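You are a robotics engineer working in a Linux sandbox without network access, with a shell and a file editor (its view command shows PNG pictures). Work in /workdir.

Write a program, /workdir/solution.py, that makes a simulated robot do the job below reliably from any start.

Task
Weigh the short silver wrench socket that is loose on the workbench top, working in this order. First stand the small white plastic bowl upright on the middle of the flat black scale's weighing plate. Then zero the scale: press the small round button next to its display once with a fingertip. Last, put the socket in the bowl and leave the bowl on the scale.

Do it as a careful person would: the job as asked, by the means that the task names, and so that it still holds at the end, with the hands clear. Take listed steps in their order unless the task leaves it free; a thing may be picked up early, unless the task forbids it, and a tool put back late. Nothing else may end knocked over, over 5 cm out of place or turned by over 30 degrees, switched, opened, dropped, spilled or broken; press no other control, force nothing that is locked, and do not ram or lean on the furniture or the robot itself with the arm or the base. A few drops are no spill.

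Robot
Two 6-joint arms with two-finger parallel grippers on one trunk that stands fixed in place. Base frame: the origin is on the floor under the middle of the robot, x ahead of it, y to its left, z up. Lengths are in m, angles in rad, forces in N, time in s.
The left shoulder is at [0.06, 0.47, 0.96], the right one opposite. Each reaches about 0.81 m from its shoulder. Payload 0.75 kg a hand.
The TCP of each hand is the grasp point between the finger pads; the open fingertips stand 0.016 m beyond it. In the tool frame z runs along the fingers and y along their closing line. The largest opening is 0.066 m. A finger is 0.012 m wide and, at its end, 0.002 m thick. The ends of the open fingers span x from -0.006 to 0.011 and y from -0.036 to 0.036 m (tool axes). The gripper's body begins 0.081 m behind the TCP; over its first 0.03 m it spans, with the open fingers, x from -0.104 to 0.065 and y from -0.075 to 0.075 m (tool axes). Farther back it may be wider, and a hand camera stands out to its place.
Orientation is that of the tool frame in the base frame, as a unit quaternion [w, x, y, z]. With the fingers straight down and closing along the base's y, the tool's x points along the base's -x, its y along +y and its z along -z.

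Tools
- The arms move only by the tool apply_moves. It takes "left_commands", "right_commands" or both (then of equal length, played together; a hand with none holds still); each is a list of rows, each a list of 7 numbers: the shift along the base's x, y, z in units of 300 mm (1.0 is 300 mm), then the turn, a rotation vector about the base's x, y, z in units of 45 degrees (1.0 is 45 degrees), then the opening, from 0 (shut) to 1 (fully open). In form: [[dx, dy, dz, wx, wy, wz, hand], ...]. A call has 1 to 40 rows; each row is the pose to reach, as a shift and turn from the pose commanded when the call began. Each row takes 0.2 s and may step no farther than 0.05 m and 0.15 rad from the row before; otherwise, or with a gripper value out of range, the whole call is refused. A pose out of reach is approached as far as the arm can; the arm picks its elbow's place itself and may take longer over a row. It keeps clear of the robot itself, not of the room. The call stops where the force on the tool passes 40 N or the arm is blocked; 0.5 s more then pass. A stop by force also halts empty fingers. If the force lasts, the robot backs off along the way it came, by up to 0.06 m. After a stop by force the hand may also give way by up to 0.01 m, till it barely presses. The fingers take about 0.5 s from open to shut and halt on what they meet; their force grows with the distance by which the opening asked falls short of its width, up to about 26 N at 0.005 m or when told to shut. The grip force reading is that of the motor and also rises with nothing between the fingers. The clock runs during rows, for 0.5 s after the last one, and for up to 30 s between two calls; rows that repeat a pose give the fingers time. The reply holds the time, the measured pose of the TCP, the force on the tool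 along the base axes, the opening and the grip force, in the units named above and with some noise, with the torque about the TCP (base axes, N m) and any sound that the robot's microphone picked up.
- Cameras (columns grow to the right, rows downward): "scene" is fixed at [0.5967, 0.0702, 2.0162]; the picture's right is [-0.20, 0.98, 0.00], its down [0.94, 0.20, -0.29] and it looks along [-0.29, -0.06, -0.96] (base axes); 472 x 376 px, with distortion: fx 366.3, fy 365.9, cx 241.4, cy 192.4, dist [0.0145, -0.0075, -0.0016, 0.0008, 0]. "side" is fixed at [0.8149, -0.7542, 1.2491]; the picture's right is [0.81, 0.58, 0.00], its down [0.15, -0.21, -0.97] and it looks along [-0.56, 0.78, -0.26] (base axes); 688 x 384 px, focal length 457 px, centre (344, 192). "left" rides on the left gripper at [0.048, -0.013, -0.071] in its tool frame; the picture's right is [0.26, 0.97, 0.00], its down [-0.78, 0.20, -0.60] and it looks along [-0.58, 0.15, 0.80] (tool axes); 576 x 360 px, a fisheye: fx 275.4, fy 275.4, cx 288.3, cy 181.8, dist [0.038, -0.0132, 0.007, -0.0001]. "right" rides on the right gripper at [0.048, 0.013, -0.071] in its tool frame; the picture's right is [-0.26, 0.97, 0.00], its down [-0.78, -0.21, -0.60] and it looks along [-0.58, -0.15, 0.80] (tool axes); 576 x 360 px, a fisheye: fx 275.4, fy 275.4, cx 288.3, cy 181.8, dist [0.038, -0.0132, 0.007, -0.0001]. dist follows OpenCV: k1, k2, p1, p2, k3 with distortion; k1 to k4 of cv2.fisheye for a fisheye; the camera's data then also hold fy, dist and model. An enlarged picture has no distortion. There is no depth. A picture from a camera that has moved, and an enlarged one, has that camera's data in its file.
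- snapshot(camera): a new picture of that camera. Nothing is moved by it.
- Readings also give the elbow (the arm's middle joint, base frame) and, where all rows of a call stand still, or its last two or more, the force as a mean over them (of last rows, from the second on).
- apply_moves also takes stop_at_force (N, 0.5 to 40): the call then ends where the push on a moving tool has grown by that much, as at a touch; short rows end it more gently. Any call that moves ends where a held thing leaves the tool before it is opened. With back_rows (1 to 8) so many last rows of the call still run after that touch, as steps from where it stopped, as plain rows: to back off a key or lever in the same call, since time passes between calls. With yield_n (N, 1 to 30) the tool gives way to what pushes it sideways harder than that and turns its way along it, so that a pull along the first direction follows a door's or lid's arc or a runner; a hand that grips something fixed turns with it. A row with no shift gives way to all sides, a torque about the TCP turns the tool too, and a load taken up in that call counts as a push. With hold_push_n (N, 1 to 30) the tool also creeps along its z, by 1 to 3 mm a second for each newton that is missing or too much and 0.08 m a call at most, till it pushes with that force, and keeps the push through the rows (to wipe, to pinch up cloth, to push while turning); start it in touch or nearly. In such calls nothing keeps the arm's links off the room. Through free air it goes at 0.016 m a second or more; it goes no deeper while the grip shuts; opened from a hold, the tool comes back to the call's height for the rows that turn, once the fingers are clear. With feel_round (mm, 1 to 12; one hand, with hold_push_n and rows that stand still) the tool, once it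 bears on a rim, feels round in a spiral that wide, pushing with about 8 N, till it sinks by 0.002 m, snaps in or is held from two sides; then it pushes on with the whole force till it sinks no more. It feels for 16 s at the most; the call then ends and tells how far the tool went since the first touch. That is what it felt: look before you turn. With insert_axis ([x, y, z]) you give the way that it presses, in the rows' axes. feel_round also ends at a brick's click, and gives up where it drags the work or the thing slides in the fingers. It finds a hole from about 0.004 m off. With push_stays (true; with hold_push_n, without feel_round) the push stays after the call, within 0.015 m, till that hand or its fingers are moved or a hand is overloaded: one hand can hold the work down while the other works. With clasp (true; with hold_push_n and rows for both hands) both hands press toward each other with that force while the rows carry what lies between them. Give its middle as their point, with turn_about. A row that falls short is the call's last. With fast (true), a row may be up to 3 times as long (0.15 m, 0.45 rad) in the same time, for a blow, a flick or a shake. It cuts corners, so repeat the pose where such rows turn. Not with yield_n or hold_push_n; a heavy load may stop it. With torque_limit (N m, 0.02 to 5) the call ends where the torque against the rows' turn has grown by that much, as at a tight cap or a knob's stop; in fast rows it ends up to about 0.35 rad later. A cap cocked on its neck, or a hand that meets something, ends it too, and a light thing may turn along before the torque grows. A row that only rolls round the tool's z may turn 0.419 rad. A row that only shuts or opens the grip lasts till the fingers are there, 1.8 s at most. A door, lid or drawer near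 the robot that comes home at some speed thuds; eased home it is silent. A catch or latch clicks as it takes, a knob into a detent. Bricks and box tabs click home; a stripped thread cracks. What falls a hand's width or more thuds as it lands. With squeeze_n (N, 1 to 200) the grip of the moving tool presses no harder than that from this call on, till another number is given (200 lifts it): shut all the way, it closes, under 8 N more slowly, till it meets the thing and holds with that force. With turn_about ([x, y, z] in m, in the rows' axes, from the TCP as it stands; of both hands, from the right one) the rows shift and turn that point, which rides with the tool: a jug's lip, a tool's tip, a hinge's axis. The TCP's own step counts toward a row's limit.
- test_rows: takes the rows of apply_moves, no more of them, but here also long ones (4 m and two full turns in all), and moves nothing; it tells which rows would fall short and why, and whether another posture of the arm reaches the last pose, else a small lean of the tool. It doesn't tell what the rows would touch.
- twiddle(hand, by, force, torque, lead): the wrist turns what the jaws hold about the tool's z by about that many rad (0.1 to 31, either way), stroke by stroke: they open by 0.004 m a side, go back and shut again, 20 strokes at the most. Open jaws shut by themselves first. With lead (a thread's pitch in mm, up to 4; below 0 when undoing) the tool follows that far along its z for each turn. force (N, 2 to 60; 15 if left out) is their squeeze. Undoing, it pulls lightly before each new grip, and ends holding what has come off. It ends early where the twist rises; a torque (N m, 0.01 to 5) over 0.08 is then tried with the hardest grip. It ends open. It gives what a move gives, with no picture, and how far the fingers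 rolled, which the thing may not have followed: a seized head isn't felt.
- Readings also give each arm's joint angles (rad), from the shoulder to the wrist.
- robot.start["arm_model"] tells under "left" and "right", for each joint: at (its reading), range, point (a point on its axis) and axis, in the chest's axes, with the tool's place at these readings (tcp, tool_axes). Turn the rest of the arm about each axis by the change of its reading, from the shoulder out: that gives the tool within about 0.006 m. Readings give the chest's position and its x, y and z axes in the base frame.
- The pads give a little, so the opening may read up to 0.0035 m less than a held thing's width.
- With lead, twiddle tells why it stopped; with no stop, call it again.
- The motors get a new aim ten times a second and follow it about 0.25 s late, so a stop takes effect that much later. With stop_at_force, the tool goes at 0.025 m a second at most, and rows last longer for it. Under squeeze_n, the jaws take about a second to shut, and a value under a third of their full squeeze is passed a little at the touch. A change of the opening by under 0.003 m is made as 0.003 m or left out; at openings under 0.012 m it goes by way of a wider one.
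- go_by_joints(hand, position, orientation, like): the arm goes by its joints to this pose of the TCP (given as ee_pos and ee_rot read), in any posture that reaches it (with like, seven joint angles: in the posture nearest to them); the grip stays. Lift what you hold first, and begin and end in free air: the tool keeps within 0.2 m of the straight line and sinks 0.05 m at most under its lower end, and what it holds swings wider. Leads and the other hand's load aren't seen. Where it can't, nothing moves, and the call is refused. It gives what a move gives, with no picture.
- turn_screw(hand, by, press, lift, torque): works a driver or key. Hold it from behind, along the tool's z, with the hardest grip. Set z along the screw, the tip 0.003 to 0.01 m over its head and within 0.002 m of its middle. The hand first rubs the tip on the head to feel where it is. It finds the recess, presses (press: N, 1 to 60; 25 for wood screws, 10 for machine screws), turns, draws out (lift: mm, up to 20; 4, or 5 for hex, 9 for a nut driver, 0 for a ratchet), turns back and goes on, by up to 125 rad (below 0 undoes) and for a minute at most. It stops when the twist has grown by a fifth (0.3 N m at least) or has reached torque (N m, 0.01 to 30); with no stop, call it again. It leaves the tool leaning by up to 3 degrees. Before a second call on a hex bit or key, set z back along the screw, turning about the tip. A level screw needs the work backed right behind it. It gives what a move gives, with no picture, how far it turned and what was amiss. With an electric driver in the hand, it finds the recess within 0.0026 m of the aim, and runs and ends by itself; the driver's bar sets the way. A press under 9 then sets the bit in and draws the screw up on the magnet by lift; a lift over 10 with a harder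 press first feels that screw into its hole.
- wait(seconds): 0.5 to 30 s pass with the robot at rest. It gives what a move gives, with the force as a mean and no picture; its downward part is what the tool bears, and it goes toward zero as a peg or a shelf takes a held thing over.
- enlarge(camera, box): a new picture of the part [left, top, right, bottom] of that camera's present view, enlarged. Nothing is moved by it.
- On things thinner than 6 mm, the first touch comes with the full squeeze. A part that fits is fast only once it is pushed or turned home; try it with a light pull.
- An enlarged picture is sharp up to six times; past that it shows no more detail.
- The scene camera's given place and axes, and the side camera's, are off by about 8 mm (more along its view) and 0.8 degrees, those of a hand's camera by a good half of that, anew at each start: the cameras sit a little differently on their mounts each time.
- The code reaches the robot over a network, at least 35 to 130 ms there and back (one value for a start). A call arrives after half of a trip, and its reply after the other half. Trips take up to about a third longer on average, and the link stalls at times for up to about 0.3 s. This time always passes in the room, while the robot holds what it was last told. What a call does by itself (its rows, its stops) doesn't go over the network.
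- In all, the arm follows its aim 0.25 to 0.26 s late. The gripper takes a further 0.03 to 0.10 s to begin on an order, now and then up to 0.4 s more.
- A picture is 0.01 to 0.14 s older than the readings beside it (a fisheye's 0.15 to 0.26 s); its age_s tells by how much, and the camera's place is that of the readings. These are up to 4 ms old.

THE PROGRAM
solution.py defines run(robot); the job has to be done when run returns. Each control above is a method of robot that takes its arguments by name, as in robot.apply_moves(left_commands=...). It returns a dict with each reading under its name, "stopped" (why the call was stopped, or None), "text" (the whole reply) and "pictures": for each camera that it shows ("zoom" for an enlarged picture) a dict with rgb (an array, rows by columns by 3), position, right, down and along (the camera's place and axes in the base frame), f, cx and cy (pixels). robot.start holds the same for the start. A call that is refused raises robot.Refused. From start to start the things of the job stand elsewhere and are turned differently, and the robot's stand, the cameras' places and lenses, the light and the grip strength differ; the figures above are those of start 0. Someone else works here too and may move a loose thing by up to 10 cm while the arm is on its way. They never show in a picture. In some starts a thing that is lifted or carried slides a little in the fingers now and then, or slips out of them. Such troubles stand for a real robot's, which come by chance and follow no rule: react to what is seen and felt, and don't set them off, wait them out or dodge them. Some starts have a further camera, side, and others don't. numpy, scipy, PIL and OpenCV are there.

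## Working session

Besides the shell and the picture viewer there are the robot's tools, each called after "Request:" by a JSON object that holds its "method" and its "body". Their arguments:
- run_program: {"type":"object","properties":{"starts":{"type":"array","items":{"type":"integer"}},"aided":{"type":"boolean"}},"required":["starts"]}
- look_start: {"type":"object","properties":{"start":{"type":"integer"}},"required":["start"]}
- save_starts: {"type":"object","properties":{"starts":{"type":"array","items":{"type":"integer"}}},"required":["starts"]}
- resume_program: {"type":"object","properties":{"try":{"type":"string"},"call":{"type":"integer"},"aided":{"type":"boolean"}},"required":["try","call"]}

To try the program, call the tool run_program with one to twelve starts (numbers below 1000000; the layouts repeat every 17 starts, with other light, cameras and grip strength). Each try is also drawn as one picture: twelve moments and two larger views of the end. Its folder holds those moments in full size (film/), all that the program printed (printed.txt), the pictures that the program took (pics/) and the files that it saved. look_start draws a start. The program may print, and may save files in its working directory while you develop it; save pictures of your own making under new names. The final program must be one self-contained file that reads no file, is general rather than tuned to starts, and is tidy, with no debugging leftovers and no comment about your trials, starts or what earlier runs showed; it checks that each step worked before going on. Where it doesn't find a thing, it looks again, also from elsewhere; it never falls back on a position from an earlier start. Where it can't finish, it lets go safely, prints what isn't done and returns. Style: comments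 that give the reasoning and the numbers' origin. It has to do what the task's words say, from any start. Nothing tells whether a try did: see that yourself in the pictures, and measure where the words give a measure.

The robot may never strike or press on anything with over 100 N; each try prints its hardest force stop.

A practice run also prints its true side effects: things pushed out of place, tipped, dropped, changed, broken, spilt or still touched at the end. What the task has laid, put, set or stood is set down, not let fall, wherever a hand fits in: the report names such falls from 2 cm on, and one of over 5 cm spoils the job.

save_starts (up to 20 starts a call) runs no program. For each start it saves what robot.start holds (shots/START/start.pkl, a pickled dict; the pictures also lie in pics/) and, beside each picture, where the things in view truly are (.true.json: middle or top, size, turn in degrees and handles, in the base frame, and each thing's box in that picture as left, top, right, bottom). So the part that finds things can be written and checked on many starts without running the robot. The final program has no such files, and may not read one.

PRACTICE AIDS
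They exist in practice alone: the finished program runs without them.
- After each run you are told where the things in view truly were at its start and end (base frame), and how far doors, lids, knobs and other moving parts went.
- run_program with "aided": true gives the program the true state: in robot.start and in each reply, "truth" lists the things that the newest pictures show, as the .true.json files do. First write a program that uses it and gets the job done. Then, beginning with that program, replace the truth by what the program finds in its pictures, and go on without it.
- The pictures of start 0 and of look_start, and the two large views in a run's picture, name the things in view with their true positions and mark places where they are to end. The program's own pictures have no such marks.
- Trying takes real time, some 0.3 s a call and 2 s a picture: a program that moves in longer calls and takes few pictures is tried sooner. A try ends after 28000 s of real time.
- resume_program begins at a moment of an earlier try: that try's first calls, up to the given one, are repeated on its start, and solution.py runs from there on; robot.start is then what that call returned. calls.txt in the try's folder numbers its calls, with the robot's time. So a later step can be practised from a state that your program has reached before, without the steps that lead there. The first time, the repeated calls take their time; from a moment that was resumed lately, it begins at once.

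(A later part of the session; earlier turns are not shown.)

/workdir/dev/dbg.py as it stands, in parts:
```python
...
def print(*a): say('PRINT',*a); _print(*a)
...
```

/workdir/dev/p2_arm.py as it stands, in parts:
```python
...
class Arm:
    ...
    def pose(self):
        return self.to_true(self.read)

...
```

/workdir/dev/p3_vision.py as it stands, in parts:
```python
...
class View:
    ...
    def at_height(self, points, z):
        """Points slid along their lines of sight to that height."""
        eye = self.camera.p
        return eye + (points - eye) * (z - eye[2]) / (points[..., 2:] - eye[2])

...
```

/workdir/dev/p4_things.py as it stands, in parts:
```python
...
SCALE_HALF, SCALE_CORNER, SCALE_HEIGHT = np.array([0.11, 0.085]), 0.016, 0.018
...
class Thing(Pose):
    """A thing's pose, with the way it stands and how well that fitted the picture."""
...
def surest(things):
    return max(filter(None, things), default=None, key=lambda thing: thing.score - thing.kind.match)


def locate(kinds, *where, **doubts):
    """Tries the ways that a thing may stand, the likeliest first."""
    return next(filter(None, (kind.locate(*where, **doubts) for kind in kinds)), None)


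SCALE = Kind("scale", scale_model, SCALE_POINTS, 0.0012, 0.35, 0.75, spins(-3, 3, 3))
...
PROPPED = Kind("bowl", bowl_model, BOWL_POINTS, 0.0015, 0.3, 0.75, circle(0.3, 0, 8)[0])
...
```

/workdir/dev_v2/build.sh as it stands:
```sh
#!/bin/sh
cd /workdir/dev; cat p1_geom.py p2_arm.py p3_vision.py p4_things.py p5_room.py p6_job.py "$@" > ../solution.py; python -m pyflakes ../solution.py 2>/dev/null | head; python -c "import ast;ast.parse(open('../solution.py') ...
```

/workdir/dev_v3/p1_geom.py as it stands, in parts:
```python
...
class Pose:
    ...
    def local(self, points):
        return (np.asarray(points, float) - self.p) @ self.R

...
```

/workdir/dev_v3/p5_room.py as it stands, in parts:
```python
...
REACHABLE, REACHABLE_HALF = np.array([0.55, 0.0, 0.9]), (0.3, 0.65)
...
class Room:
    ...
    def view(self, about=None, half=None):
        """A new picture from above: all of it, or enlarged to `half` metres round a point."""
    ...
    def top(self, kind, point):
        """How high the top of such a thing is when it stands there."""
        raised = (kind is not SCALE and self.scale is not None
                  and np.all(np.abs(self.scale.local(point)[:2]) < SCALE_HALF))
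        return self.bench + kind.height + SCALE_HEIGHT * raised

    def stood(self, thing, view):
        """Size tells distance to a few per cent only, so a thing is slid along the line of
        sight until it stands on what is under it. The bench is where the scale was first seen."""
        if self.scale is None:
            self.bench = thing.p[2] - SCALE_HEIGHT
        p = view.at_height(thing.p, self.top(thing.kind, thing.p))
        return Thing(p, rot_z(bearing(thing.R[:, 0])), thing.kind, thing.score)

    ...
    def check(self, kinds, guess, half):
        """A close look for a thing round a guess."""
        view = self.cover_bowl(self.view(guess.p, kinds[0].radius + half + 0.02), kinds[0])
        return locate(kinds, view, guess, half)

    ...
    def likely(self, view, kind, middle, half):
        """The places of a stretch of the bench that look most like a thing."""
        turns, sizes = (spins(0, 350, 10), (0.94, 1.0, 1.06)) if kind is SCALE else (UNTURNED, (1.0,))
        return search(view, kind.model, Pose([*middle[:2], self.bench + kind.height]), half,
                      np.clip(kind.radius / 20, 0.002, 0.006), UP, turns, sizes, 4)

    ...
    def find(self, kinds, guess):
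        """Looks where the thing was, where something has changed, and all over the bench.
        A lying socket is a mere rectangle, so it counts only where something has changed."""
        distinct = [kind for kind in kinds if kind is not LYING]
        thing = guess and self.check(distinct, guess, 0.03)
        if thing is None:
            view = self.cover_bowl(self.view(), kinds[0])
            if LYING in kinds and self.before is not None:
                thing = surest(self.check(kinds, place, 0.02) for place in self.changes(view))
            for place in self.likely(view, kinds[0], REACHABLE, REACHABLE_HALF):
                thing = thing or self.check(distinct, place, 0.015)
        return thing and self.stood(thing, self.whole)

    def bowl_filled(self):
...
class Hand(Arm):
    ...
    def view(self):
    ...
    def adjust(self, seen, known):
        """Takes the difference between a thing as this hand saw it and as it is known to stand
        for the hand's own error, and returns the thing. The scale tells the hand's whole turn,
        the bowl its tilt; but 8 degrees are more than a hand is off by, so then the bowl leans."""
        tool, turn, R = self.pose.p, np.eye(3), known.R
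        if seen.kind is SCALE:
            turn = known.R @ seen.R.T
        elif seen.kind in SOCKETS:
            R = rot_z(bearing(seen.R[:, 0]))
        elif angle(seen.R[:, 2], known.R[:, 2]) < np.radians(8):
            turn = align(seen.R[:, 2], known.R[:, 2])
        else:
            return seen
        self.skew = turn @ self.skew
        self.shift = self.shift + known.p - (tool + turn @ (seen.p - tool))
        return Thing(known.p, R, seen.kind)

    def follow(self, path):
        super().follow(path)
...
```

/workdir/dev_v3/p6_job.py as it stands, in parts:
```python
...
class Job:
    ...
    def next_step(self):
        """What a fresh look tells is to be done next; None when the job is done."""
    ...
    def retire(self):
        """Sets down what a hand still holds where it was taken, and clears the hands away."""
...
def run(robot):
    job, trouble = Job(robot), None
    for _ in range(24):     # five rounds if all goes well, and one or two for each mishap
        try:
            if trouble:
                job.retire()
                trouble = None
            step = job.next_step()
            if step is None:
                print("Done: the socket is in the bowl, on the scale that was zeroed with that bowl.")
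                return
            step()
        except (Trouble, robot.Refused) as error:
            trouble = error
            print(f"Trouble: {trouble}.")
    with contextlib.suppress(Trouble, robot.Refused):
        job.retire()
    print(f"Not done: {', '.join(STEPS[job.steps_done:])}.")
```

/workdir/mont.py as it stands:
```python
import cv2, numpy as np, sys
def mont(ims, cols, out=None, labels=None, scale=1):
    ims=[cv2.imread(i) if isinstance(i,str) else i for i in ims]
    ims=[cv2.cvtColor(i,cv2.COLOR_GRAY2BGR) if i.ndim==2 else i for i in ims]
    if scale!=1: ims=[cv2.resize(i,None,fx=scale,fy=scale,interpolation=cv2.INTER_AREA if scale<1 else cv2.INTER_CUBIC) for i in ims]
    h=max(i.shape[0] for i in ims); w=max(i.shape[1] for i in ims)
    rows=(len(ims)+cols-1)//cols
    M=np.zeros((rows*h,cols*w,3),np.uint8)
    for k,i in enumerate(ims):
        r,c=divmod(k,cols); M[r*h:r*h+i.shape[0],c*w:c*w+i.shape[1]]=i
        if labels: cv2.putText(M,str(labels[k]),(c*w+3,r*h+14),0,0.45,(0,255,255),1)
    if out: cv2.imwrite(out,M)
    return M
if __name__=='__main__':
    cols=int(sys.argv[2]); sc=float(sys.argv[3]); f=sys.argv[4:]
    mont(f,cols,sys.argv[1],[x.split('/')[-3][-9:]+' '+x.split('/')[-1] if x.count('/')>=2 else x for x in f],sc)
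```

```bash
cd /workdir/dev; cat > sub.py <<'E'
def sub(f,a,b):
    s=open(f).read(); assert s.count(a)==1,(f,a,s.count(a)); open(f,'w').write(s.replace(a,b))
E
python - <<'E'
from sub import sub
sub('p5_room.py','''        """How high the top of such a thing is when it stands there."""
        raised = (kind is not SCALE and self.scale is not None
                  and np.all(np.abs(self.scale.local(point)[:2]) < SCALE_HALF))
        return self.bench + kind.height + SCALE_HEIGHT * raised
''','''        """How high the top of such a thing is when it stands there."""
        raised = (kind is not SCALE and self.scale is not None
                  and np.all(np.abs(self.scale.local(point)[:2]) < SCALE_HALF))
        return self.bench + kind.height + SCALE_HEIGHT * (0.5 if kind is PROPPED else raised)
''')
sub('p5_room.py','''        tool, turn, R = self.pose.p, np.eye(3), known.R
''','''        tool, turn, p, R = self.pose.p, np.eye(3), known.p, known.R
''')
sub('p5_room.py','''        else:
            return seen
        self.skew = turn @ self.skew
        self.shift = self.shift + known.p - (tool + turn @ (seen.p - tool))
        return Thing(known.p, R, seen.kind)
''','''        else:
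            p, R = self.room.whole.at_height(p, self.room.top(PROPPED, p)), seen.R
        self.skew = turn @ self.skew
        self.shift = self.shift + p - (tool + turn @ (seen.p - tool))
        return Thing(p, R, seen.kind)
''')
sub('p5_room.py','''            for place in self.likely(view, kinds[0], REACHABLE, REACHABLE_HALF):
                thing = thing or self.check(distinct, place, 0.015)
        return thing and self.stood(thing, self.whole)
''','''            thing = thing or convincing(self.check(distinct, place, 0.015)
                                        for place in self.likely(view, kinds[0], REACHABLE, REACHABLE_HALF))
        return thing and self.stood(thing, self.whole)
''')
sub('p4_things.py','''def locate(kinds, *where, **doubts):''','''def convincing(things):
    """Where nothing tells the place beforehand, a part of some other thing's outline may fit
    by chance. So a fit has to be nearly perfect, or else the best of all and well in view."""
    fair = []
    for thing in filter(None, things):
        if thing.score > 0.9:
            return thing
        if thing.score > 0.8 * thing.kind.match:
            fair.append(thing)
    return surest(fair)


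def locate(kinds, *where, **doubts):''')
E
grep -h -E "locate.*(socket|scale) scene OK" ../runs/01[345]*/log.txt | awk '{for(i=1;i<=NF;i++) if($i=="seen") print $3, $(i+1), $(i+3)}' | sort | uniq -c | sort -k2,2 -k4,4n | awk '{printf "%s %s/%s x%s; ", $2,$3,$4,$1}' | cut -c1-3500
```

```text
scale 0.39/0.79 x1; scale 0.40/0.79 x1; scale 0.46/0.80 x1; scale 0.43/0.81 x1; scale 0.72/0.82 x1; scale 0.43/0.83 x1; scale 0.66/0.83 x1; scale 1.00/0.84 x1; scale 0.50/0.86 x1; scale 0.53/0.87 x1; scale 0.94/0.87 x1; scale 1.00/0.87 x4; scale 1.00/0.88 x1; scale 0.48/0.89 x1; scale 1.00/0.89 x12; scale 0.73/0.90 x1; scale 0.81/0.90 x1; scale 1.00/0.90 x6; scale 0.83/0.91 x1; scale 1.00/0.91 x4; scale 0.38/0.92 x1; scale 0.95/0.92 x1; scale 1.00/0.92 x3; scale 0.43/0.93 x1; scale 0.45/0.93 x1; scale 0.62/0.93 x1; scale 0.76/0.93 x1; scale 0.89/0.93 x1; scale 1.00/0.93 x6; scale 0.36/0.94 x1; scale 1.00/0.94 x11; scale 0.44/0.95 x1; scale 0.83/0.95 x1; scale 0.87/0.95 x1; scale 0.93/0.95 x1; scale 0.40/0.95 x2; scale 1.00/0.95 x8; scale 0.49/0.96 x1; scale 0.85/0.96 x2; scale 0.86/0.96 x2; scale 0.93/0.96 x2; scale 1.00/0.96 x28; scale 0.39/0.97 x1; scale 0.63/0.97 x1; scale 0.88/0.97 x1; scale 0.90/0.97 x1; scale 0.92/0.97 x1; scale 0.93/0.97 x1; scale 0.95/0.97 x1; scale 1.00/0.97 x28; scale 0.51/0.98 x1; scale 0.54/0.98 x1; scale 0.60/0.98 x1; scale 0.85/0.98 x1; scale 0.91/0.98 x1; scale 0.92/0.98 x2; scale 1.00/0.98 x10; scale 0.69/0.99 x1; scale 0.41/1.00 x1; socket 0.33/0.50 x1; socket 1.00/0.57 x1; socket 0.67/0.61 x1; socket 1.00/0.64 x1; socket 1.00/0.71 x2; socket 0.93/0.72 x1; socket 1.00/0.74 x1; socket 0.76/0.75 x1; socket 0.95/0.75 x1; socket 1.00/0.76 x2; socket 1.00/0.79 x8; socket 1.00/0.81 x3; socket 1.00/0.83 x4; socket 1.00/0.86 x3; socket 0.62/0.88 x1; socket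 1.00/0.88 x1; socket 1.00/0.90 x3; socket 0.29/0.92 x1; socket 1.00/0.93 x2; socket 0.57/0.96 x1; socket 1.00/0.98 x1; 
```

```bash
cd /workdir/dev; python - <<'E'
from sub import sub
sub('p4_things.py','''by chance. So a fit has to be nearly perfect, or else the best of all and well in view."""''','''by chance. So a fit has to be well above the mark, or else the best of all and well in view."""''')
sub('p4_things.py','if thing.score > 0.9:','if thing.score > thing.kind.match + 0.15:')
E
cd /workdir; python mont.py /tmp/m.png 3 1 shots/{0,3,6,9,13,16}/pics/000_scene.png
```

```text
(no output)
```

View /tmp/m.png

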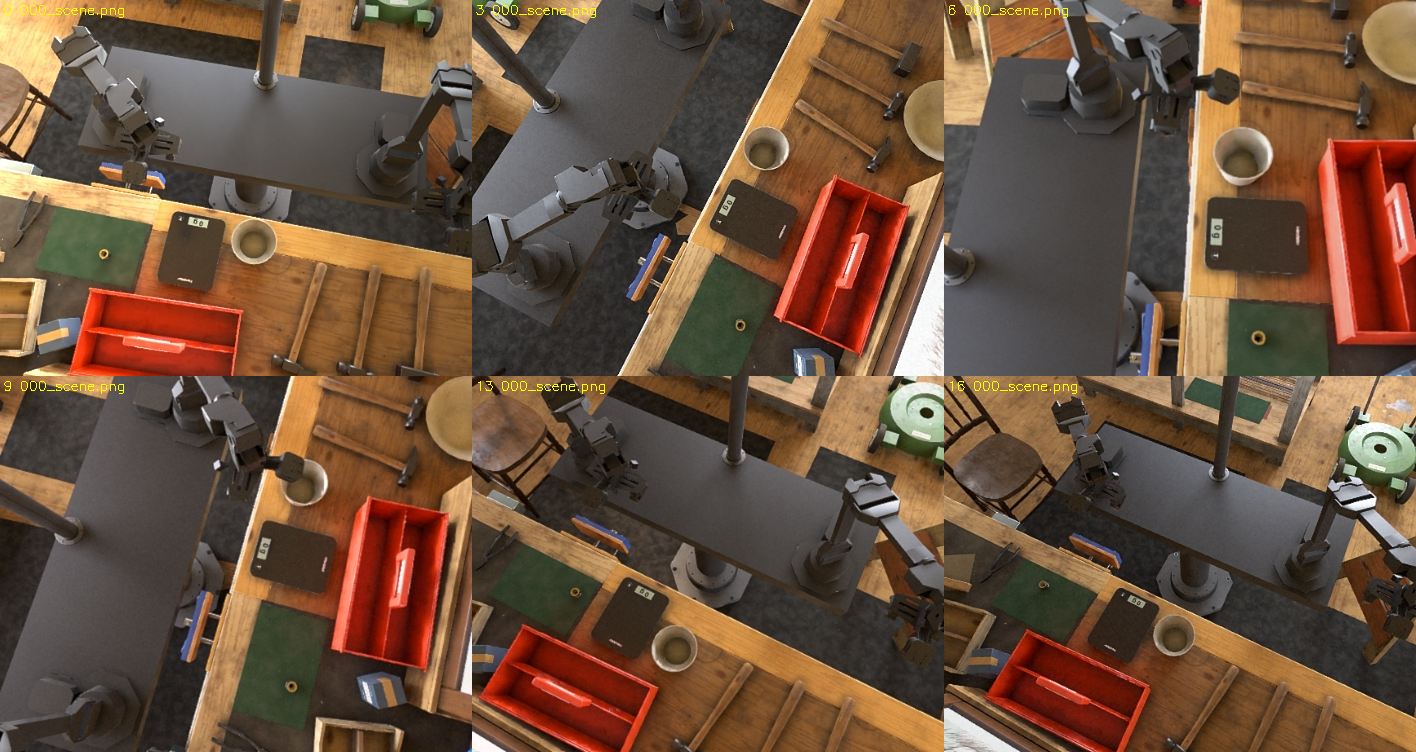

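```bash
cd /workdir/dev; python - <<'E'
from sub import sub
sub('p6_job.py','''    job, trouble = Job(robot), None
    for _ in range(24):     # five rounds if all goes well, and one or two for each mishap
        try:
            if trouble:
                job.retire()
                trouble = None
            step = job.next_step()
            if step is None:
                print("Done: the socket is in the bowl, on the scale that was zeroed with that bowl.")
                return
            step()
        except (Trouble, robot.Refused) as error:
            trouble = error
            print(f"Trouble: {trouble}.")
''','''    job, troubles = Job(robot), []      # those since the last step that went through
    for _ in range(24):     # five rounds if all goes well, and one or two for each mishap
        try:
            if troubles:
                job.retire()
            step = job.next_step()
            if step is None:
                print("Done: the socket is in the bowl, on the scale that was zeroed with that bowl.")
                return
            step()
            troubles.clear()
        except (Trouble, robot.Refused) as error:
            print(f"Trouble: {error}.")
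            troubles.append(str(error))
            if troubles.count(str(error)) == 6:     # so often, it is no mishap
                break
''')
E
./build.sh dbg.py
```

```text
(no output)
```

Request:
{"method": "run_program", "body": {"starts": [27,28,29,30,31,32,33,34,35,36,37,38], "aided": true}}

```text
start 27: the program ran to its end; ended at 161 s after 119 calls; force stops 0; side effects: none; picture: runs/016_start27/film.png
truly, at the start (base frame, m): plastic bowl middle [0.427, 0.261, 0.938], turned -90.0 degrees; parts scale pan top [0.488, 0.09, 0.918], turned -90.0 degrees; parts scale tare button middle [0.384, 0.035, 0.919], slid to -0.0 (shut 0.0, open 0.002); socket middle [0.558, -0.171, 0.92], turned -149.0 degrees; combination pliers middle [0.475, -0.443, 0.908], turned -8.0 degrees; pliers jaw middle [0.473, -0.423, 0.908], turned to 0.0 degrees (shut 0.0, open 28.0); parts scale middle [0.47, 0.09, 0.909], turned -90.0 degrees; green mat middle [0.515, -0.21, 0.904], turned -90.0 degrees; sandpaper sheet middle [0.612, -0.627, 0.903], its own corners [[0.482, -0.541, 0.903], [0.622, -0.783, 0.903], [0.743, -0.713, 0.903], [0.603, -0.471, 0.903]], 100% lying open; wooden lath middle [0.63, -0.61, 0.913], turned -78.0 degrees; woodworking vise jaw middle [0.275, -0.17, 0.835], slid to 0.0 (shut -0.12, open 0.044)
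truly, at the end (base frame, m): plastic bowl middle [0.486, 0.089, 0.956], turned -99.0 degrees; parts scale pan top [0.488, 0.09, 0.918], turned -90.0 degrees; parts scale tare button middle [0.384, 0.035, 0.919], slid to -0.0 (shut 0.0, open 0.002); socket middle [0.496, 0.08, 0.936], turned -105.0 degrees; pliers jaw middle [0.473, -0.423, 0.908], turned to 0.0 degrees (shut 0.0, open 28.0); combination pliers middle [0.475, -0.443, 0.908], turned -8.0 degrees; woodworking vise jaw middle [0.275, -0.17, 0.835], slid to 0.0 (shut -0.12, open 0.044); green mat middle [0.515, -0.21, 0.904], turned -90.0 degrees
truly, parts that move: parts scale tare button slides from 0 (shut) to 2 (open) mm: -0 at the start, -0 to 2 on the way, -0 at the end; pliers jaw turns from 0 (shut) to 28 (open) degrees: 0 at the start, 0 to 0 on the way, 0 at the end; woodworking vise jaw slides from -120 (shut) to 44 (open) mm: 0 at the start, 0 to 0 on the way, 0 at the end; right top bench drawer slides from 0 (shut) to 451 (open) mm: 0 at the start, 0 to 0 on the way, 0 at the end; woodworking vise handle turns from 0 (shut) to 360 (open) degrees: 0 at the start, 0 to 0 on the way, 0 at the end
Trouble: the socket has been moved.
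Done: the socket is in the bowl, on the scale that was zeroed with that bowl.

start 28: the program ran to its end; ended at 153 s after 117 calls; force stops 0; side effects: none; picture: runs/016_start28/film.png
truly, at the start (base frame, m): plastic bowl middle [0.558, 0.128, 0.938], turned -112.0 degrees; parts scale pan top [0.538, -0.06, 0.918], turned -90.0 degrees; parts scale tare button middle [0.434, -0.115, 0.919], slid to -0.0 (shut 0.0, open 0.002); socket middle [0.505, -0.253, 0.92], turned -63.0 degrees; parts scale middle [0.52, -0.06, 0.909], turned -90.0 degrees; woodworking vise jaw middle [0.325, -0.32, 0.835], slid to 0.0 (shut -0.12, open 0.044); green mat middle [0.565, -0.36, 0.904], turned -90.0 degrees
truly, at the end (base frame, m): plastic bowl middle [0.531, -0.052, 0.956], turned -127.0 degrees; parts scale pan top [0.538, -0.06, 0.918], turned -90.0 degrees; parts scale tare button middle [0.434, -0.115, 0.919], slid to -0.0 (shut 0.0, open 0.002); socket middle [0.541, -0.042, 0.936], turned -69.0 degrees; woodworking vise jaw middle [0.325, -0.32, 0.835], slid to 0.0 (shut -0.12, open 0.044); pliers jaw middle [0.523, -0.573, 0.908], turned to 0.0 degrees (shut 0.0, open 28.0); combination pliers middle [0.525, -0.593, 0.908], turned -8.0 degrees; green mat middle [0.565, -0.36, 0.904], turned -90.0 degrees; woodworking vise handle middle [0.272, -0.324, 0.741], turned to 0.0 degrees (shut 0.0, open 360.0)
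truly, parts that move: parts scale tare button slides from 0 (shut) to 2 (open) mm: -0 at the start, -0 to 2 on the way, -0 at the end; woodworking vise jaw slides from -120 (shut) to 44 (open) mm: 0 at the start, 0 to 0 on the way, 0 at the end; pliers jaw turns from 0 (shut) to 28 (open) degrees: 0 at the start, 0 to 0 on the way, 0 at the end; woodworking vise handle turns from 0 (shut) to 360 (open) degrees: 0 at the start, 0 to 0 on the way, 0 at the end; right top bench drawer slides from 0 (shut) to 451 (open) mm: 0 at the start, 0 to 0 on the way, 0 at the end
Trouble: the right arm was stopped: stopped in row 10 (right hand): the held thing left the tool; the commanded pose is now the measured one.
Trouble: the socket has been moved.
Done: the socket is in the bowl, on the scale that was zeroed with that bowl.

start 29: the program ran to its end; ended at 172 s after 118 calls; force stops 0; side effects: none; picture: runs/016_start29/film.png
truly, at the start (base frame, m): plastic bowl middle [0.565, 0.082, 0.938], turned -174.0 degrees; parts scale pan top [0.538, -0.11, 0.918], turned -90.0 degrees; parts scale tare button middle [0.434, -0.165, 0.919], slid to -0.0 (shut 0.0, open 0.002); socket middle [0.632, -0.428, 0.92], turned -134.0 degrees; parts scale middle [0.52, -0.11, 0.909], turned -90.0 degrees; woodworking vise jaw middle [0.325, -0.37, 0.835], slid to 0.0 (shut -0.12, open 0.044); green mat middle [0.565, -0.41, 0.904], turned -90.0 degrees
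truly, at the end (base frame, m): plastic bowl middle [0.537, -0.109, 0.956], turned 166.0 degrees; parts scale pan top [0.538, -0.11, 0.918], turned -90.0 degrees; parts scale tare button middle [0.434, -0.165, 0.919], slid to -0.0 (shut 0.0, open 0.002); socket middle [0.55, -0.098, 0.936], turned -101.0 degrees; woodworking vise jaw middle [0.325, -0.37, 0.835], slid to 0.0 (shut -0.12, open 0.044); pliers jaw middle [0.523, -0.623, 0.908], turned to 0.0 degrees (shut 0.0, open 28.0); green mat middle [0.565, -0.41, 0.904], turned -90.0 degrees; combination pliers middle [0.525, -0.643, 0.908], turned -8.0 degrees; woodworking vise handle middle [0.272, -0.374, 0.741], turned to 0.0 degrees (shut 0.0, open 360.0)
truly, parts that move: parts scale tare button slides from 0 (shut) to 2 (open) mm: -0 at the start, -0 to 2 on the way, -0 at the end; woodworking vise jaw slides from -120 (shut) to 44 (open) mm: 0 at the start, 0 to 0 on the way, 0 at the end; pliers jaw turns from 0 (shut) to 28 (open) degrees: 0 at the start, 0 to 0 on the way, 0 at the end; woodworking vise handle turns from 0 (shut) to 360 (open) degrees: 0 at the start, 0 to 0 on the way, 0 at the end; right top bench drawer slides from 0 (shut) to 451 (open) mm: 0 at the start, 0 to 0 on the way, 0 at the end
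Trouble: no hand can carry the bowl to the plate.
Done: the socket is in the bowl, on the scale that was zeroed with that bowl.

start 30: the program ran to its end; ended at 113 s after 83 calls; force stops 0; side effects: none; picture: runs/016_start30/film.png
truly, at the start (base frame, m): plastic bowl middle [0.546, 0.167, 0.938], turned -89.0 degrees; parts scale pan top [0.538, -0.01, 0.918], turned -90.0 degrees; parts scale tare button middle [0.434, -0.065, 0.919], slid to -0.0 (shut 0.0, open 0.002); socket middle [0.532, -0.201, 0.92], turned 145.0 degrees; parts scale middle [0.52, -0.01, 0.909], turned -90.0 degrees; woodworking vise jaw middle [0.325, -0.27, 0.835], slid to 0.0 (shut -0.12, open 0.044)
truly, at the end (base frame, m): plastic bowl middle [0.531, -0.007, 0.956], turned -99.0 degrees; parts scale pan top [0.538, -0.01, 0.918], turned -90.0 degrees; parts scale tare button middle [0.434, -0.065, 0.919], slid to -0.0 (shut 0.0, open 0.002); socket middle [0.552, 0.013, 0.936], turned 163.0 degrees; pliers jaw middle [0.523, -0.523, 0.908], turned to 0.0 degrees (shut 0.0, open 28.0); combination pliers middle [0.525, -0.543, 0.908], turned -8.0 degrees; woodworking vise jaw middle [0.325, -0.27, 0.835], slid to 0.0 (shut -0.12, open 0.044); green mat middle [0.565, -0.31, 0.904], turned -90.0 degrees
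truly, parts that move: parts scale tare button slides from 0 (shut) to 2 (open) mm: -0 at the start, -0 to 2 on the way, -0 at the end; woodworking vise jaw slides from -120 (shut) to 44 (open) mm: 0 at the start, 0 to 0 on the way, 0 at the end; pliers jaw turns from 0 (shut) to 28 (open) degrees: 0 at the start, 0 to 0 on the way, 0 at the end; right top bench drawer slides from 0 (shut) to 451 (open) mm: 0 at the start, 0 to 0 on the way, 0 at the end; woodworking vise handle turns from 0 (shut) to 360 (open) degrees: 0 at the start, 0 to 0 on the way, 0 at the end
Done: the socket is in the bowl, on the scale that was zeroed with that bowl.

start 31: the program ran to its end; ended at 186 s after 142 calls; force stops 0; side effects: none; picture: runs/016_start31/film.png
truly, at the start (base frame, m): plastic bowl middle [0.485, 0.262, 0.938], turned 177.0 degrees; parts scale pan top [0.488, 0.09, 0.918], turned -90.0 degrees; parts scale tare button middle [0.384, 0.035, 0.919], slid to -0.0 (shut 0.0, open 0.002); socket middle [0.441, -0.161, 0.92], turned -47.0 degrees; combination pliers middle [0.475, -0.443, 0.908], turned -8.0 degrees; pliers jaw middle [0.473, -0.423, 0.908], turned to 0.0 degrees (shut 0.0, open 28.0); parts scale middle [0.47, 0.09, 0.909], turned -90.0 degrees; green mat middle [0.515, -0.21, 0.904], turned -90.0 degrees; sandpaper sheet middle [0.612, -0.627, 0.903], its own corners [[0.482, -0.541, 0.903], [0.622, -0.783, 0.903], [0.743, -0.713, 0.903], [0.603, -0.471, 0.903]], 100% lying open; wooden lath middle [0.63, -0.61, 0.913], turned -78.0 degrees; woodworking vise jaw middle [0.275, -0.17, 0.835], slid to 0.0 (shut -0.12, open 0.044)
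truly, at the end (base frame, m): plastic bowl middle [0.487, 0.09, 0.956], turned 158.0 degrees; parts scale pan top [0.488, 0.09, 0.918], turned -90.0 degrees; parts scale tare button middle [0.384, 0.035, 0.919], slid to -0.0 (shut 0.0, open 0.002); socket middle [0.501, 0.078, 0.936], turned -21.0 degrees; pliers jaw middle [0.473, -0.423, 0.908], turned to 0.0 degrees (shut 0.0, open 28.0); combination pliers middle [0.475, -0.443, 0.908], turned -8.0 degrees; woodworking vise jaw middle [0.275, -0.17, 0.835], slid to 0.0 (shut -0.12, open 0.044); green mat middle [0.515, -0.21, 0.904], turned -90.0 degrees
truly, parts that move: parts scale tare button slides from 0 (shut) to 2 (open) mm: -0 at the start, -0 to 2 on the way, -0 at the end; pliers jaw turns from 0 (shut) to 28 (open) degrees: 0 at the start, 0 to 0 on the way, 0 at the end; woodworking vise jaw slides from -120 (shut) to 44 (open) mm: 0 at the start, 0 to 0 on the way, 0 at the end; right top bench drawer slides from 0 (shut) to 451 (open) mm: 0 at the start, 0 to 0 on the way, 0 at the end; woodworking vise handle turns from 0 (shut) to 360 (open) degrees: 0 at the start, 0 to 0 on the way, 0 at the end
Trouble: the bowl is not where it was.
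Trouble: the right arm was stopped: stopped in row 7 (right hand): the held thing left the tool; the commanded pose is now the measured one.
Done: the socket is in the bowl, on the scale that was zeroed with that bowl.

start 32: the program ran to its end; ended at 192 s after 145 calls; force stops 0; side effects: none; picture: runs/016_start32/film.png
truly, at the start (base frame, m): plastic bowl middle [0.396, 0.276, 0.938], turned -20.0 degrees; parts scale pan top [0.488, 0.09, 0.918], turned -90.0 degrees; parts scale tare button middle [0.384, 0.035, 0.919], slid to -0.0 (shut 0.0, open 0.002); socket middle [0.507, -0.205, 0.92], turned -168.0 degrees; combination pliers middle [0.475, -0.443, 0.908], turned -8.0 degrees; pliers jaw middle [0.473, -0.423, 0.908], turned to 0.0 degrees (shut 0.0, open 28.0); parts scale middle [0.47, 0.09, 0.909], turned -90.0 degrees; green mat middle [0.515, -0.21, 0.904], turned -90.0 degrees; sandpaper sheet middle [0.612, -0.627, 0.903], its own corners [[0.482, -0.541, 0.903], [0.622, -0.783, 0.903], [0.743, -0.713, 0.903], [0.603, -0.471, 0.903]], 100% lying open; wooden lath middle [0.63, -0.61, 0.913], turned -78.0 degrees; woodworking vise jaw middle [0.275, -0.17, 0.835], slid to 0.0 (shut -0.12, open 0.044)
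truly, at the end (base frame, m): plastic bowl middle [0.487, 0.09, 0.956], turned -25.0 degrees; parts scale pan top [0.488, 0.09, 0.918], turned -90.0 degrees; parts scale tare button middle [0.384, 0.035, 0.919], slid to -0.0 (shut 0.0, open 0.002); socket middle [0.493, 0.085, 0.936], turned -128.0 degrees; combination pliers middle [0.475, -0.443, 0.908], turned -8.0 degrees; pliers jaw middle [0.473, -0.423, 0.908], turned to 0.0 degrees (shut 0.0, open 28.0); woodworking vise jaw middle [0.275, -0.17, 0.835], slid to 0.0 (shut -0.12, open 0.044); green mat middle [0.515, -0.21, 0.904], turned -90.0 degrees
truly, parts that move: parts scale tare button slides from 0 (shut) to 2 (open) mm: -0 at the start, -0 to 2 on the way, -0 at the end; pliers jaw turns from 0 (shut) to 28 (open) degrees: 0 at the start, 0 to 0 on the way, 0 at the end; woodworking vise jaw slides from -120 (shut) to 44 (open) mm: 0 at the start, 0 to 0 on the way, 0 at the end; right top bench drawer slides from 0 (shut) to 451 (open) mm: 0 at the start, 0 to 0 on the way, 0 at the end; woodworking vise handle turns from 0 (shut) to 360 (open) degrees: 0 at the start, 0 to 0 on the way, 0 at the end
Trouble: the bowl is not where it was.
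Trouble: the left hand has lost what it held.
Done: the socket is in the bowl, on the scale that was zeroed with that bowl.

start 33: the program ran to its end; ended at 138 s after 96 calls; force stops 0; side effects: none; picture: runs/016_start33/film.png
truly, at the start (base frame, m): plastic bowl middle [0.54, 0.166, 0.938], turned -84.0 degrees; parts scale pan top [0.588, -0.01, 0.918], turned -90.0 degrees; parts scale tare button middle [0.484, -0.065, 0.919], slid to -0.0 (shut 0.0, open 0.002); socket middle [0.576, -0.328, 0.92], turned -111.0 degrees; woodworking vise jaw middle [0.375, -0.27, 0.835], slid to 0.0 (shut -0.12, open 0.044); parts scale middle [0.57, -0.01, 0.909], turned -90.0 degrees
truly, at the end (base frame, m): plastic bowl middle [0.582, -0.007, 0.956], turned -91.0 degrees; parts scale pan top [0.588, -0.01, 0.918], turned -90.0 degrees; parts scale tare button middle [0.484, -0.065, 0.919], slid to -0.0 (shut 0.0, open 0.002); socket middle [0.591, -0.002, 0.936], turned -81.0 degrees; woodworking vise jaw middle [0.375, -0.27, 0.835], slid to 0.0 (shut -0.12, open 0.044); pliers jaw middle [0.573, -0.523, 0.908], turned to 0.0 degrees (shut 0.0, open 28.0); combination pliers middle [0.575, -0.543, 0.908], turned -8.0 degrees
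truly, parts that move: parts scale tare button slides from 0 (shut) to 2 (open) mm: -0 at the start, -0 to 2 on the way, -0 at the end; woodworking vise jaw slides from -120 (shut) to 44 (open) mm: 0 at the start, 0 to 0 on the way, 0 at the end; pliers jaw turns from 0 (shut) to 28 (open) degrees: 0 at the start, 0 to 0 on the way, 0 at the end; right top bench drawer slides from 0 (shut) to 451 (open) mm: 0 at the start, 0 to 0 on the way, 0 at the end; woodworking vise handle turns from 0 (shut) to 360 (open) degrees: 0 at the start, 0 to 0 on the way, 0 at the end
Trouble: the bowl is not where it was.
Done: the socket is in the bowl, on the scale that was zeroed with that bowl.

start 34: the program ran to its end; ended at 104 s after 82 calls; force stops 0; side effects: none; picture: runs/016_start34/film.png
truly, at the start (base frame, m): plastic bowl middle [0.417, 0.069, 0.938], turned -72.0 degrees; parts scale pan top [0.488, -0.11, 0.918], turned -90.0 degrees; parts scale tare button middle [0.384, -0.165, 0.919], slid to -0.0 (shut 0.0, open 0.002); socket middle [0.533, -0.36, 0.92], turned 91.0 degrees; parts scale middle [0.47, -0.11, 0.909], turned -90.0 degrees; woodworking vise jaw middle [0.275, -0.37, 0.835], slid to 0.0 (shut -0.12, open 0.044); green mat middle [0.515, -0.41, 0.904], turned -90.0 degrees; ball-peen hammer middle [0.567, 0.425, 0.913], turned -6.0 degrees
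truly, at the end (base frame, m): plastic bowl middle [0.486, -0.111, 0.956], turned -96.0 degrees; parts scale pan top [0.488, -0.11, 0.918], turned -90.0 degrees; parts scale tare button middle [0.384, -0.165, 0.919], slid to -0.0 (shut 0.0, open 0.002); socket middle [0.497, -0.104, 0.936], turned 125.0 degrees; woodworking vise jaw middle [0.275, -0.37, 0.835], slid to 0.0 (shut -0.12, open 0.044); pliers jaw middle [0.473, -0.623, 0.908], turned to 0.0 degrees (shut 0.0, open 28.0); green mat middle [0.515, -0.41, 0.904], turned -90.0 degrees; combination pliers middle [0.475, -0.643, 0.908], turned -8.0 degrees; woodworking vise handle middle [0.222, -0.374, 0.741], turned to 0.0 degrees (shut 0.0, open 360.0)
truly, parts that move: parts scale tare button slides from 0 (shut) to 2 (open) mm: -0 at the start, -0 to 2 on the way, -0 at the end; woodworking vise jaw slides from -120 (shut) to 44 (open) mm: 0 at the start, 0 to 0 on the way, 0 at the end; pliers jaw turns from 0 (shut) to 28 (open) degrees: 0 at the start, 0 to 0 on the way, 0 at the end; woodworking vise handle turns from 0 (shut) to 360 (open) degrees: 0 at the start, 0 to 0 on the way, 0 at the end
Done: the socket is in the bowl, on the scale that was zeroed with that bowl.

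start 35: the program ran to its end; ended at 142 s after 109 calls; force stops 0; side effects: none; picture: runs/016_start35/film.png
truly, at the start (base frame, m): plastic bowl middle [0.431, 0.132, 0.938], turned 100.0 degrees; parts scale pan top [0.488, -0.06, 0.918], turned -90.0 degrees; parts scale tare button middle [0.384, -0.115, 0.919], slid to -0.0 (shut 0.0, open 0.002); socket middle [0.532, -0.309, 0.92], turned 131.0 degrees; parts scale middle [0.47, -0.06, 0.909], turned -90.0 degrees; woodworking vise jaw middle [0.275, -0.32, 0.835], slid to 0.0 (shut -0.12, open 0.044); green mat middle [0.515, -0.36, 0.904], turned -90.0 degrees; ball-peen hammer middle [0.568, 0.475, 0.913], turned -6.0 degrees
truly, at the end (base frame, m): plastic bowl middle [0.487, -0.059, 0.956], turned 82.0 degrees; parts scale pan top [0.488, -0.06, 0.918], turned -90.0 degrees; parts scale tare button middle [0.384, -0.115, 0.919], slid to -0.0 (shut 0.0, open 0.002); socket middle [0.495, -0.048, 0.936], turned 157.0 degrees; pliers jaw middle [0.473, -0.573, 0.908], turned to 0.0 degrees (shut 0.0, open 28.0); combination pliers middle [0.475, -0.593, 0.908], turned -8.0 degrees; woodworking vise jaw middle [0.275, -0.32, 0.835], slid to 0.0 (shut -0.12, open 0.044); green mat middle [0.515, -0.36, 0.904], turned -90.0 degrees; woodworking vise handle middle [0.222, -0.324, 0.741], turned to 0.0 degrees (shut 0.0, open 360.0)
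truly, parts that move: parts scale tare button slides from 0 (shut) to 2 (open) mm: -0 at the start, -0 to 2 on the way, -0 at the end; woodworking vise jaw slides from -120 (shut) to 44 (open) mm: 0 at the start, 0 to 0 on the way, 0 at the end; pliers jaw turns from 0 (shut) to 28 (open) degrees: 0 at the start, 0 to 0 on the way, 0 at the end; woodworking vise handle turns from 0 (shut) to 360 (open) degrees: 0 at the start, 0 to 0 on the way, 0 at the end; right top bench drawer slides from 0 (shut) to 451 (open) mm: 0 at the start, 0 to 0 on the way, 0 at the end
Done: the socket is in the bowl, on the scale that was zeroed with that bowl.

start 36: the program ran to its end; ended at 118 s after 83 calls; force stops 0; side effects: none; picture: runs/016_start36/film.png
truly, at the start (base frame, m): plastic bowl middle [0.464, 0.12, 0.938], turned -99.0 degrees; parts scale pan top [0.488, -0.06, 0.918], turned -90.0 degrees; parts scale tare button middle [0.384, -0.115, 0.919], slid to -0.0 (shut 0.0, open 0.002); socket middle [0.551, -0.286, 0.92], turned 62.0 degrees; parts scale middle [0.47, -0.06, 0.909], turned -90.0 degrees; woodworking vise jaw middle [0.275, -0.32, 0.835], slid to 0.0 (shut -0.12, open 0.044); green mat middle [0.515, -0.36, 0.904], turned -90.0 degrees
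truly, at the end (base frame, m): plastic bowl middle [0.485, -0.057, 0.956], turned -110.0 degrees; parts scale pan top [0.488, -0.06, 0.918], turned -90.0 degrees; parts scale tare button middle [0.384, -0.115, 0.919], slid to -0.0 (shut 0.0, open 0.002); socket middle [0.495, -0.048, 0.936], turned 84.0 degrees; pliers jaw middle [0.473, -0.573, 0.908], turned to 0.0 degrees (shut 0.0, open 28.0); combination pliers middle [0.475, -0.593, 0.908], turned -8.0 degrees; woodworking vise jaw middle [0.275, -0.32, 0.835], slid to 0.0 (shut -0.12, open 0.044); green mat middle [0.515, -0.36, 0.904], turned -90.0 degrees; woodworking vise handle middle [0.222, -0.324, 0.741], turned to 0.0 degrees (shut 0.0, open 360.0)
truly, parts that move: parts scale tare button slides from 0 (shut) to 2 (open) mm: -0 at the start, -0 to 2 on the way, -0 at the end; woodworking vise jaw slides from -120 (shut) to 44 (open) mm: 0 at the start, 0 to 0 on the way, 0 at the end; pliers jaw turns from 0 (shut) to 28 (open) degrees: 0 at the start, 0 to 0 on the way, 0 at the end; woodworking vise handle turns from 0 (shut) to 360 (open) degrees: 0 at the start, 0 to 0 on the way, 0 at the end; right top bench drawer slides from 0 (shut) to 451 (open) mm: 0 at the start, 0 to 0 on the way, 0 at the end
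Done: the socket is in the bowl, on the scale that was zeroed with that bowl.

start 37: the program ran to its end; ended at 146 s after 109 calls; force stops 0; side effects: none; picture: runs/016_start37/film.png
truly, at the start (base frame, m): plastic bowl middle [0.512, 0.129, 0.938], turned -105.0 degrees; parts scale pan top [0.588, -0.06, 0.918], turned -90.0 degrees; parts scale tare button middle [0.484, -0.115, 0.919], slid to -0.0 (shut 0.0, open 0.002); socket middle [0.661, -0.343, 0.92], turned -164.0 degrees; woodworking vise jaw middle [0.375, -0.32, 0.835], slid to 0.0 (shut -0.12, open 0.044); parts scale middle [0.57, -0.06, 0.909], turned -90.0 degrees; green mat middle [0.615, -0.36, 0.904], turned -90.0 degrees; woodworking vise handle middle [0.322, -0.324, 0.741], turned to 0.0 degrees (shut 0.0, open 360.0)
truly, at the end (base frame, m): plastic bowl middle [0.582, -0.059, 0.956], turned -107.0 degrees; parts scale pan top [0.588, -0.06, 0.918], turned -90.0 degrees; parts scale tare button middle [0.484, -0.115, 0.919], slid to -0.0 (shut 0.0, open 0.002); socket middle [0.581, -0.06, 0.936], turned -139.0 degrees; woodworking vise jaw middle [0.375, -0.32, 0.835], slid to 0.0 (shut -0.12, open 0.044); pliers jaw middle [0.573, -0.573, 0.908], turned to 0.0 degrees (shut 0.0, open 28.0); combination pliers middle [0.575, -0.593, 0.908], turned -8.0 degrees; woodworking vise handle middle [0.322, -0.324, 0.741], turned to 0.0 degrees (shut 0.0, open 360.0)
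truly, parts that move: parts scale tare button slides from 0 (shut) to 2 (open) mm: -0 at the start, -0 to 2 on the way, -0 at the end; woodworking vise jaw slides from -120 (shut) to 44 (open) mm: 0 at the start, 0 to 0 on the way, 0 at the end; woodworking vise handle turns from 0 (shut) to 360 (open) degrees: 0 at the start, 0 to 0 on the way, 0 at the end; pliers jaw turns from 0 (shut) to 28 (open) degrees: 0 at the start, 0 to 0 on the way, 0 at the end; right top bench drawer slides from 0 (shut) to 451 (open) mm: 0 at the start, 0 to 0 on the way, 0 at the end
Trouble: no hand can carry the bowl to the plate.
Trouble: the socket is not where it was.
Done: the socket is in the bowl, on the scale that was zeroed with that bowl.

start 38: the program ran to its end; ended at 157 s after 122 calls; force stops 0; side effects: none; picture: runs/016_start38/film.png
truly, at the start (base frame, m): plastic bowl middle [0.461, 0.274, 0.938], turned -172.0 degrees; parts scale pan top [0.488, 0.09, 0.918], turned -90.0 degrees; parts scale tare button middle [0.384, 0.035, 0.919], slid to -0.0 (shut 0.0, open 0.002); socket middle [0.568, -0.161, 0.92], turned 19.0 degrees; combination pliers middle [0.475, -0.443, 0.908], turned -8.0 degrees; pliers jaw middle [0.473, -0.423, 0.908], turned to 0.0 degrees (shut 0.0, open 28.0); parts scale middle [0.47, 0.09, 0.909], turned -90.0 degrees; green mat middle [0.515, -0.21, 0.904], turned -90.0 degrees; sandpaper sheet middle [0.612, -0.627, 0.903], its own corners [[0.482, -0.541, 0.903], [0.622, -0.783, 0.903], [0.743, -0.713, 0.903], [0.603, -0.471, 0.903]], 100% lying open; wooden lath middle [0.63, -0.61, 0.913], turned -78.0 degrees; woodworking vise jaw middle [0.275, -0.17, 0.835], slid to 0.0 (shut -0.12,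 open 0.044)
truly, at the end (base frame, m): plastic bowl middle [0.491, 0.088, 0.956], turned 166.0 degrees; parts scale pan top [0.488, 0.09, 0.918], turned -90.0 degrees; parts scale tare button middle [0.384, 0.035, 0.919], slid to -0.0 (shut 0.0, open 0.002); socket middle [0.499, 0.082, 0.936], turned 73.0 degrees; pliers jaw middle [0.473, -0.423, 0.908], turned to 0.0 degrees (shut 0.0, open 28.0); combination pliers middle [0.475, -0.443, 0.908], turned -8.0 degrees; woodworking vise jaw middle [0.275, -0.17, 0.835], slid to 0.0 (shut -0.12, open 0.044); green mat middle [0.515, -0.21, 0.904], turned -90.0 degrees
truly, parts that move: parts scale tare button slides from 0 (shut) to 2 (open) mm: -0 at the start, -0 to 2 on the way, -0 at the end; pliers jaw turns from 0 (shut) to 28 (open) degrees: 0 at the start, 0 to 0 on the way, 0 at the end; woodworking vise jaw slides from -120 (shut) to 44 (open) mm: 0 at the start, 0 to 0 on the way, 0 at the end; right top bench drawer slides from 0 (shut) to 451 (open) mm: 0 at the start, 0 to 0 on the way, 0 at the end; woodworking vise handle turns from 0 (shut) to 360 (open) degrees: 0 at the start, 0 to 0 on the way, 0 at the end
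Trouble: the socket is not where it was.
Done: the socket is in the bowl, on the scale that was zeroed with that bowl.
```

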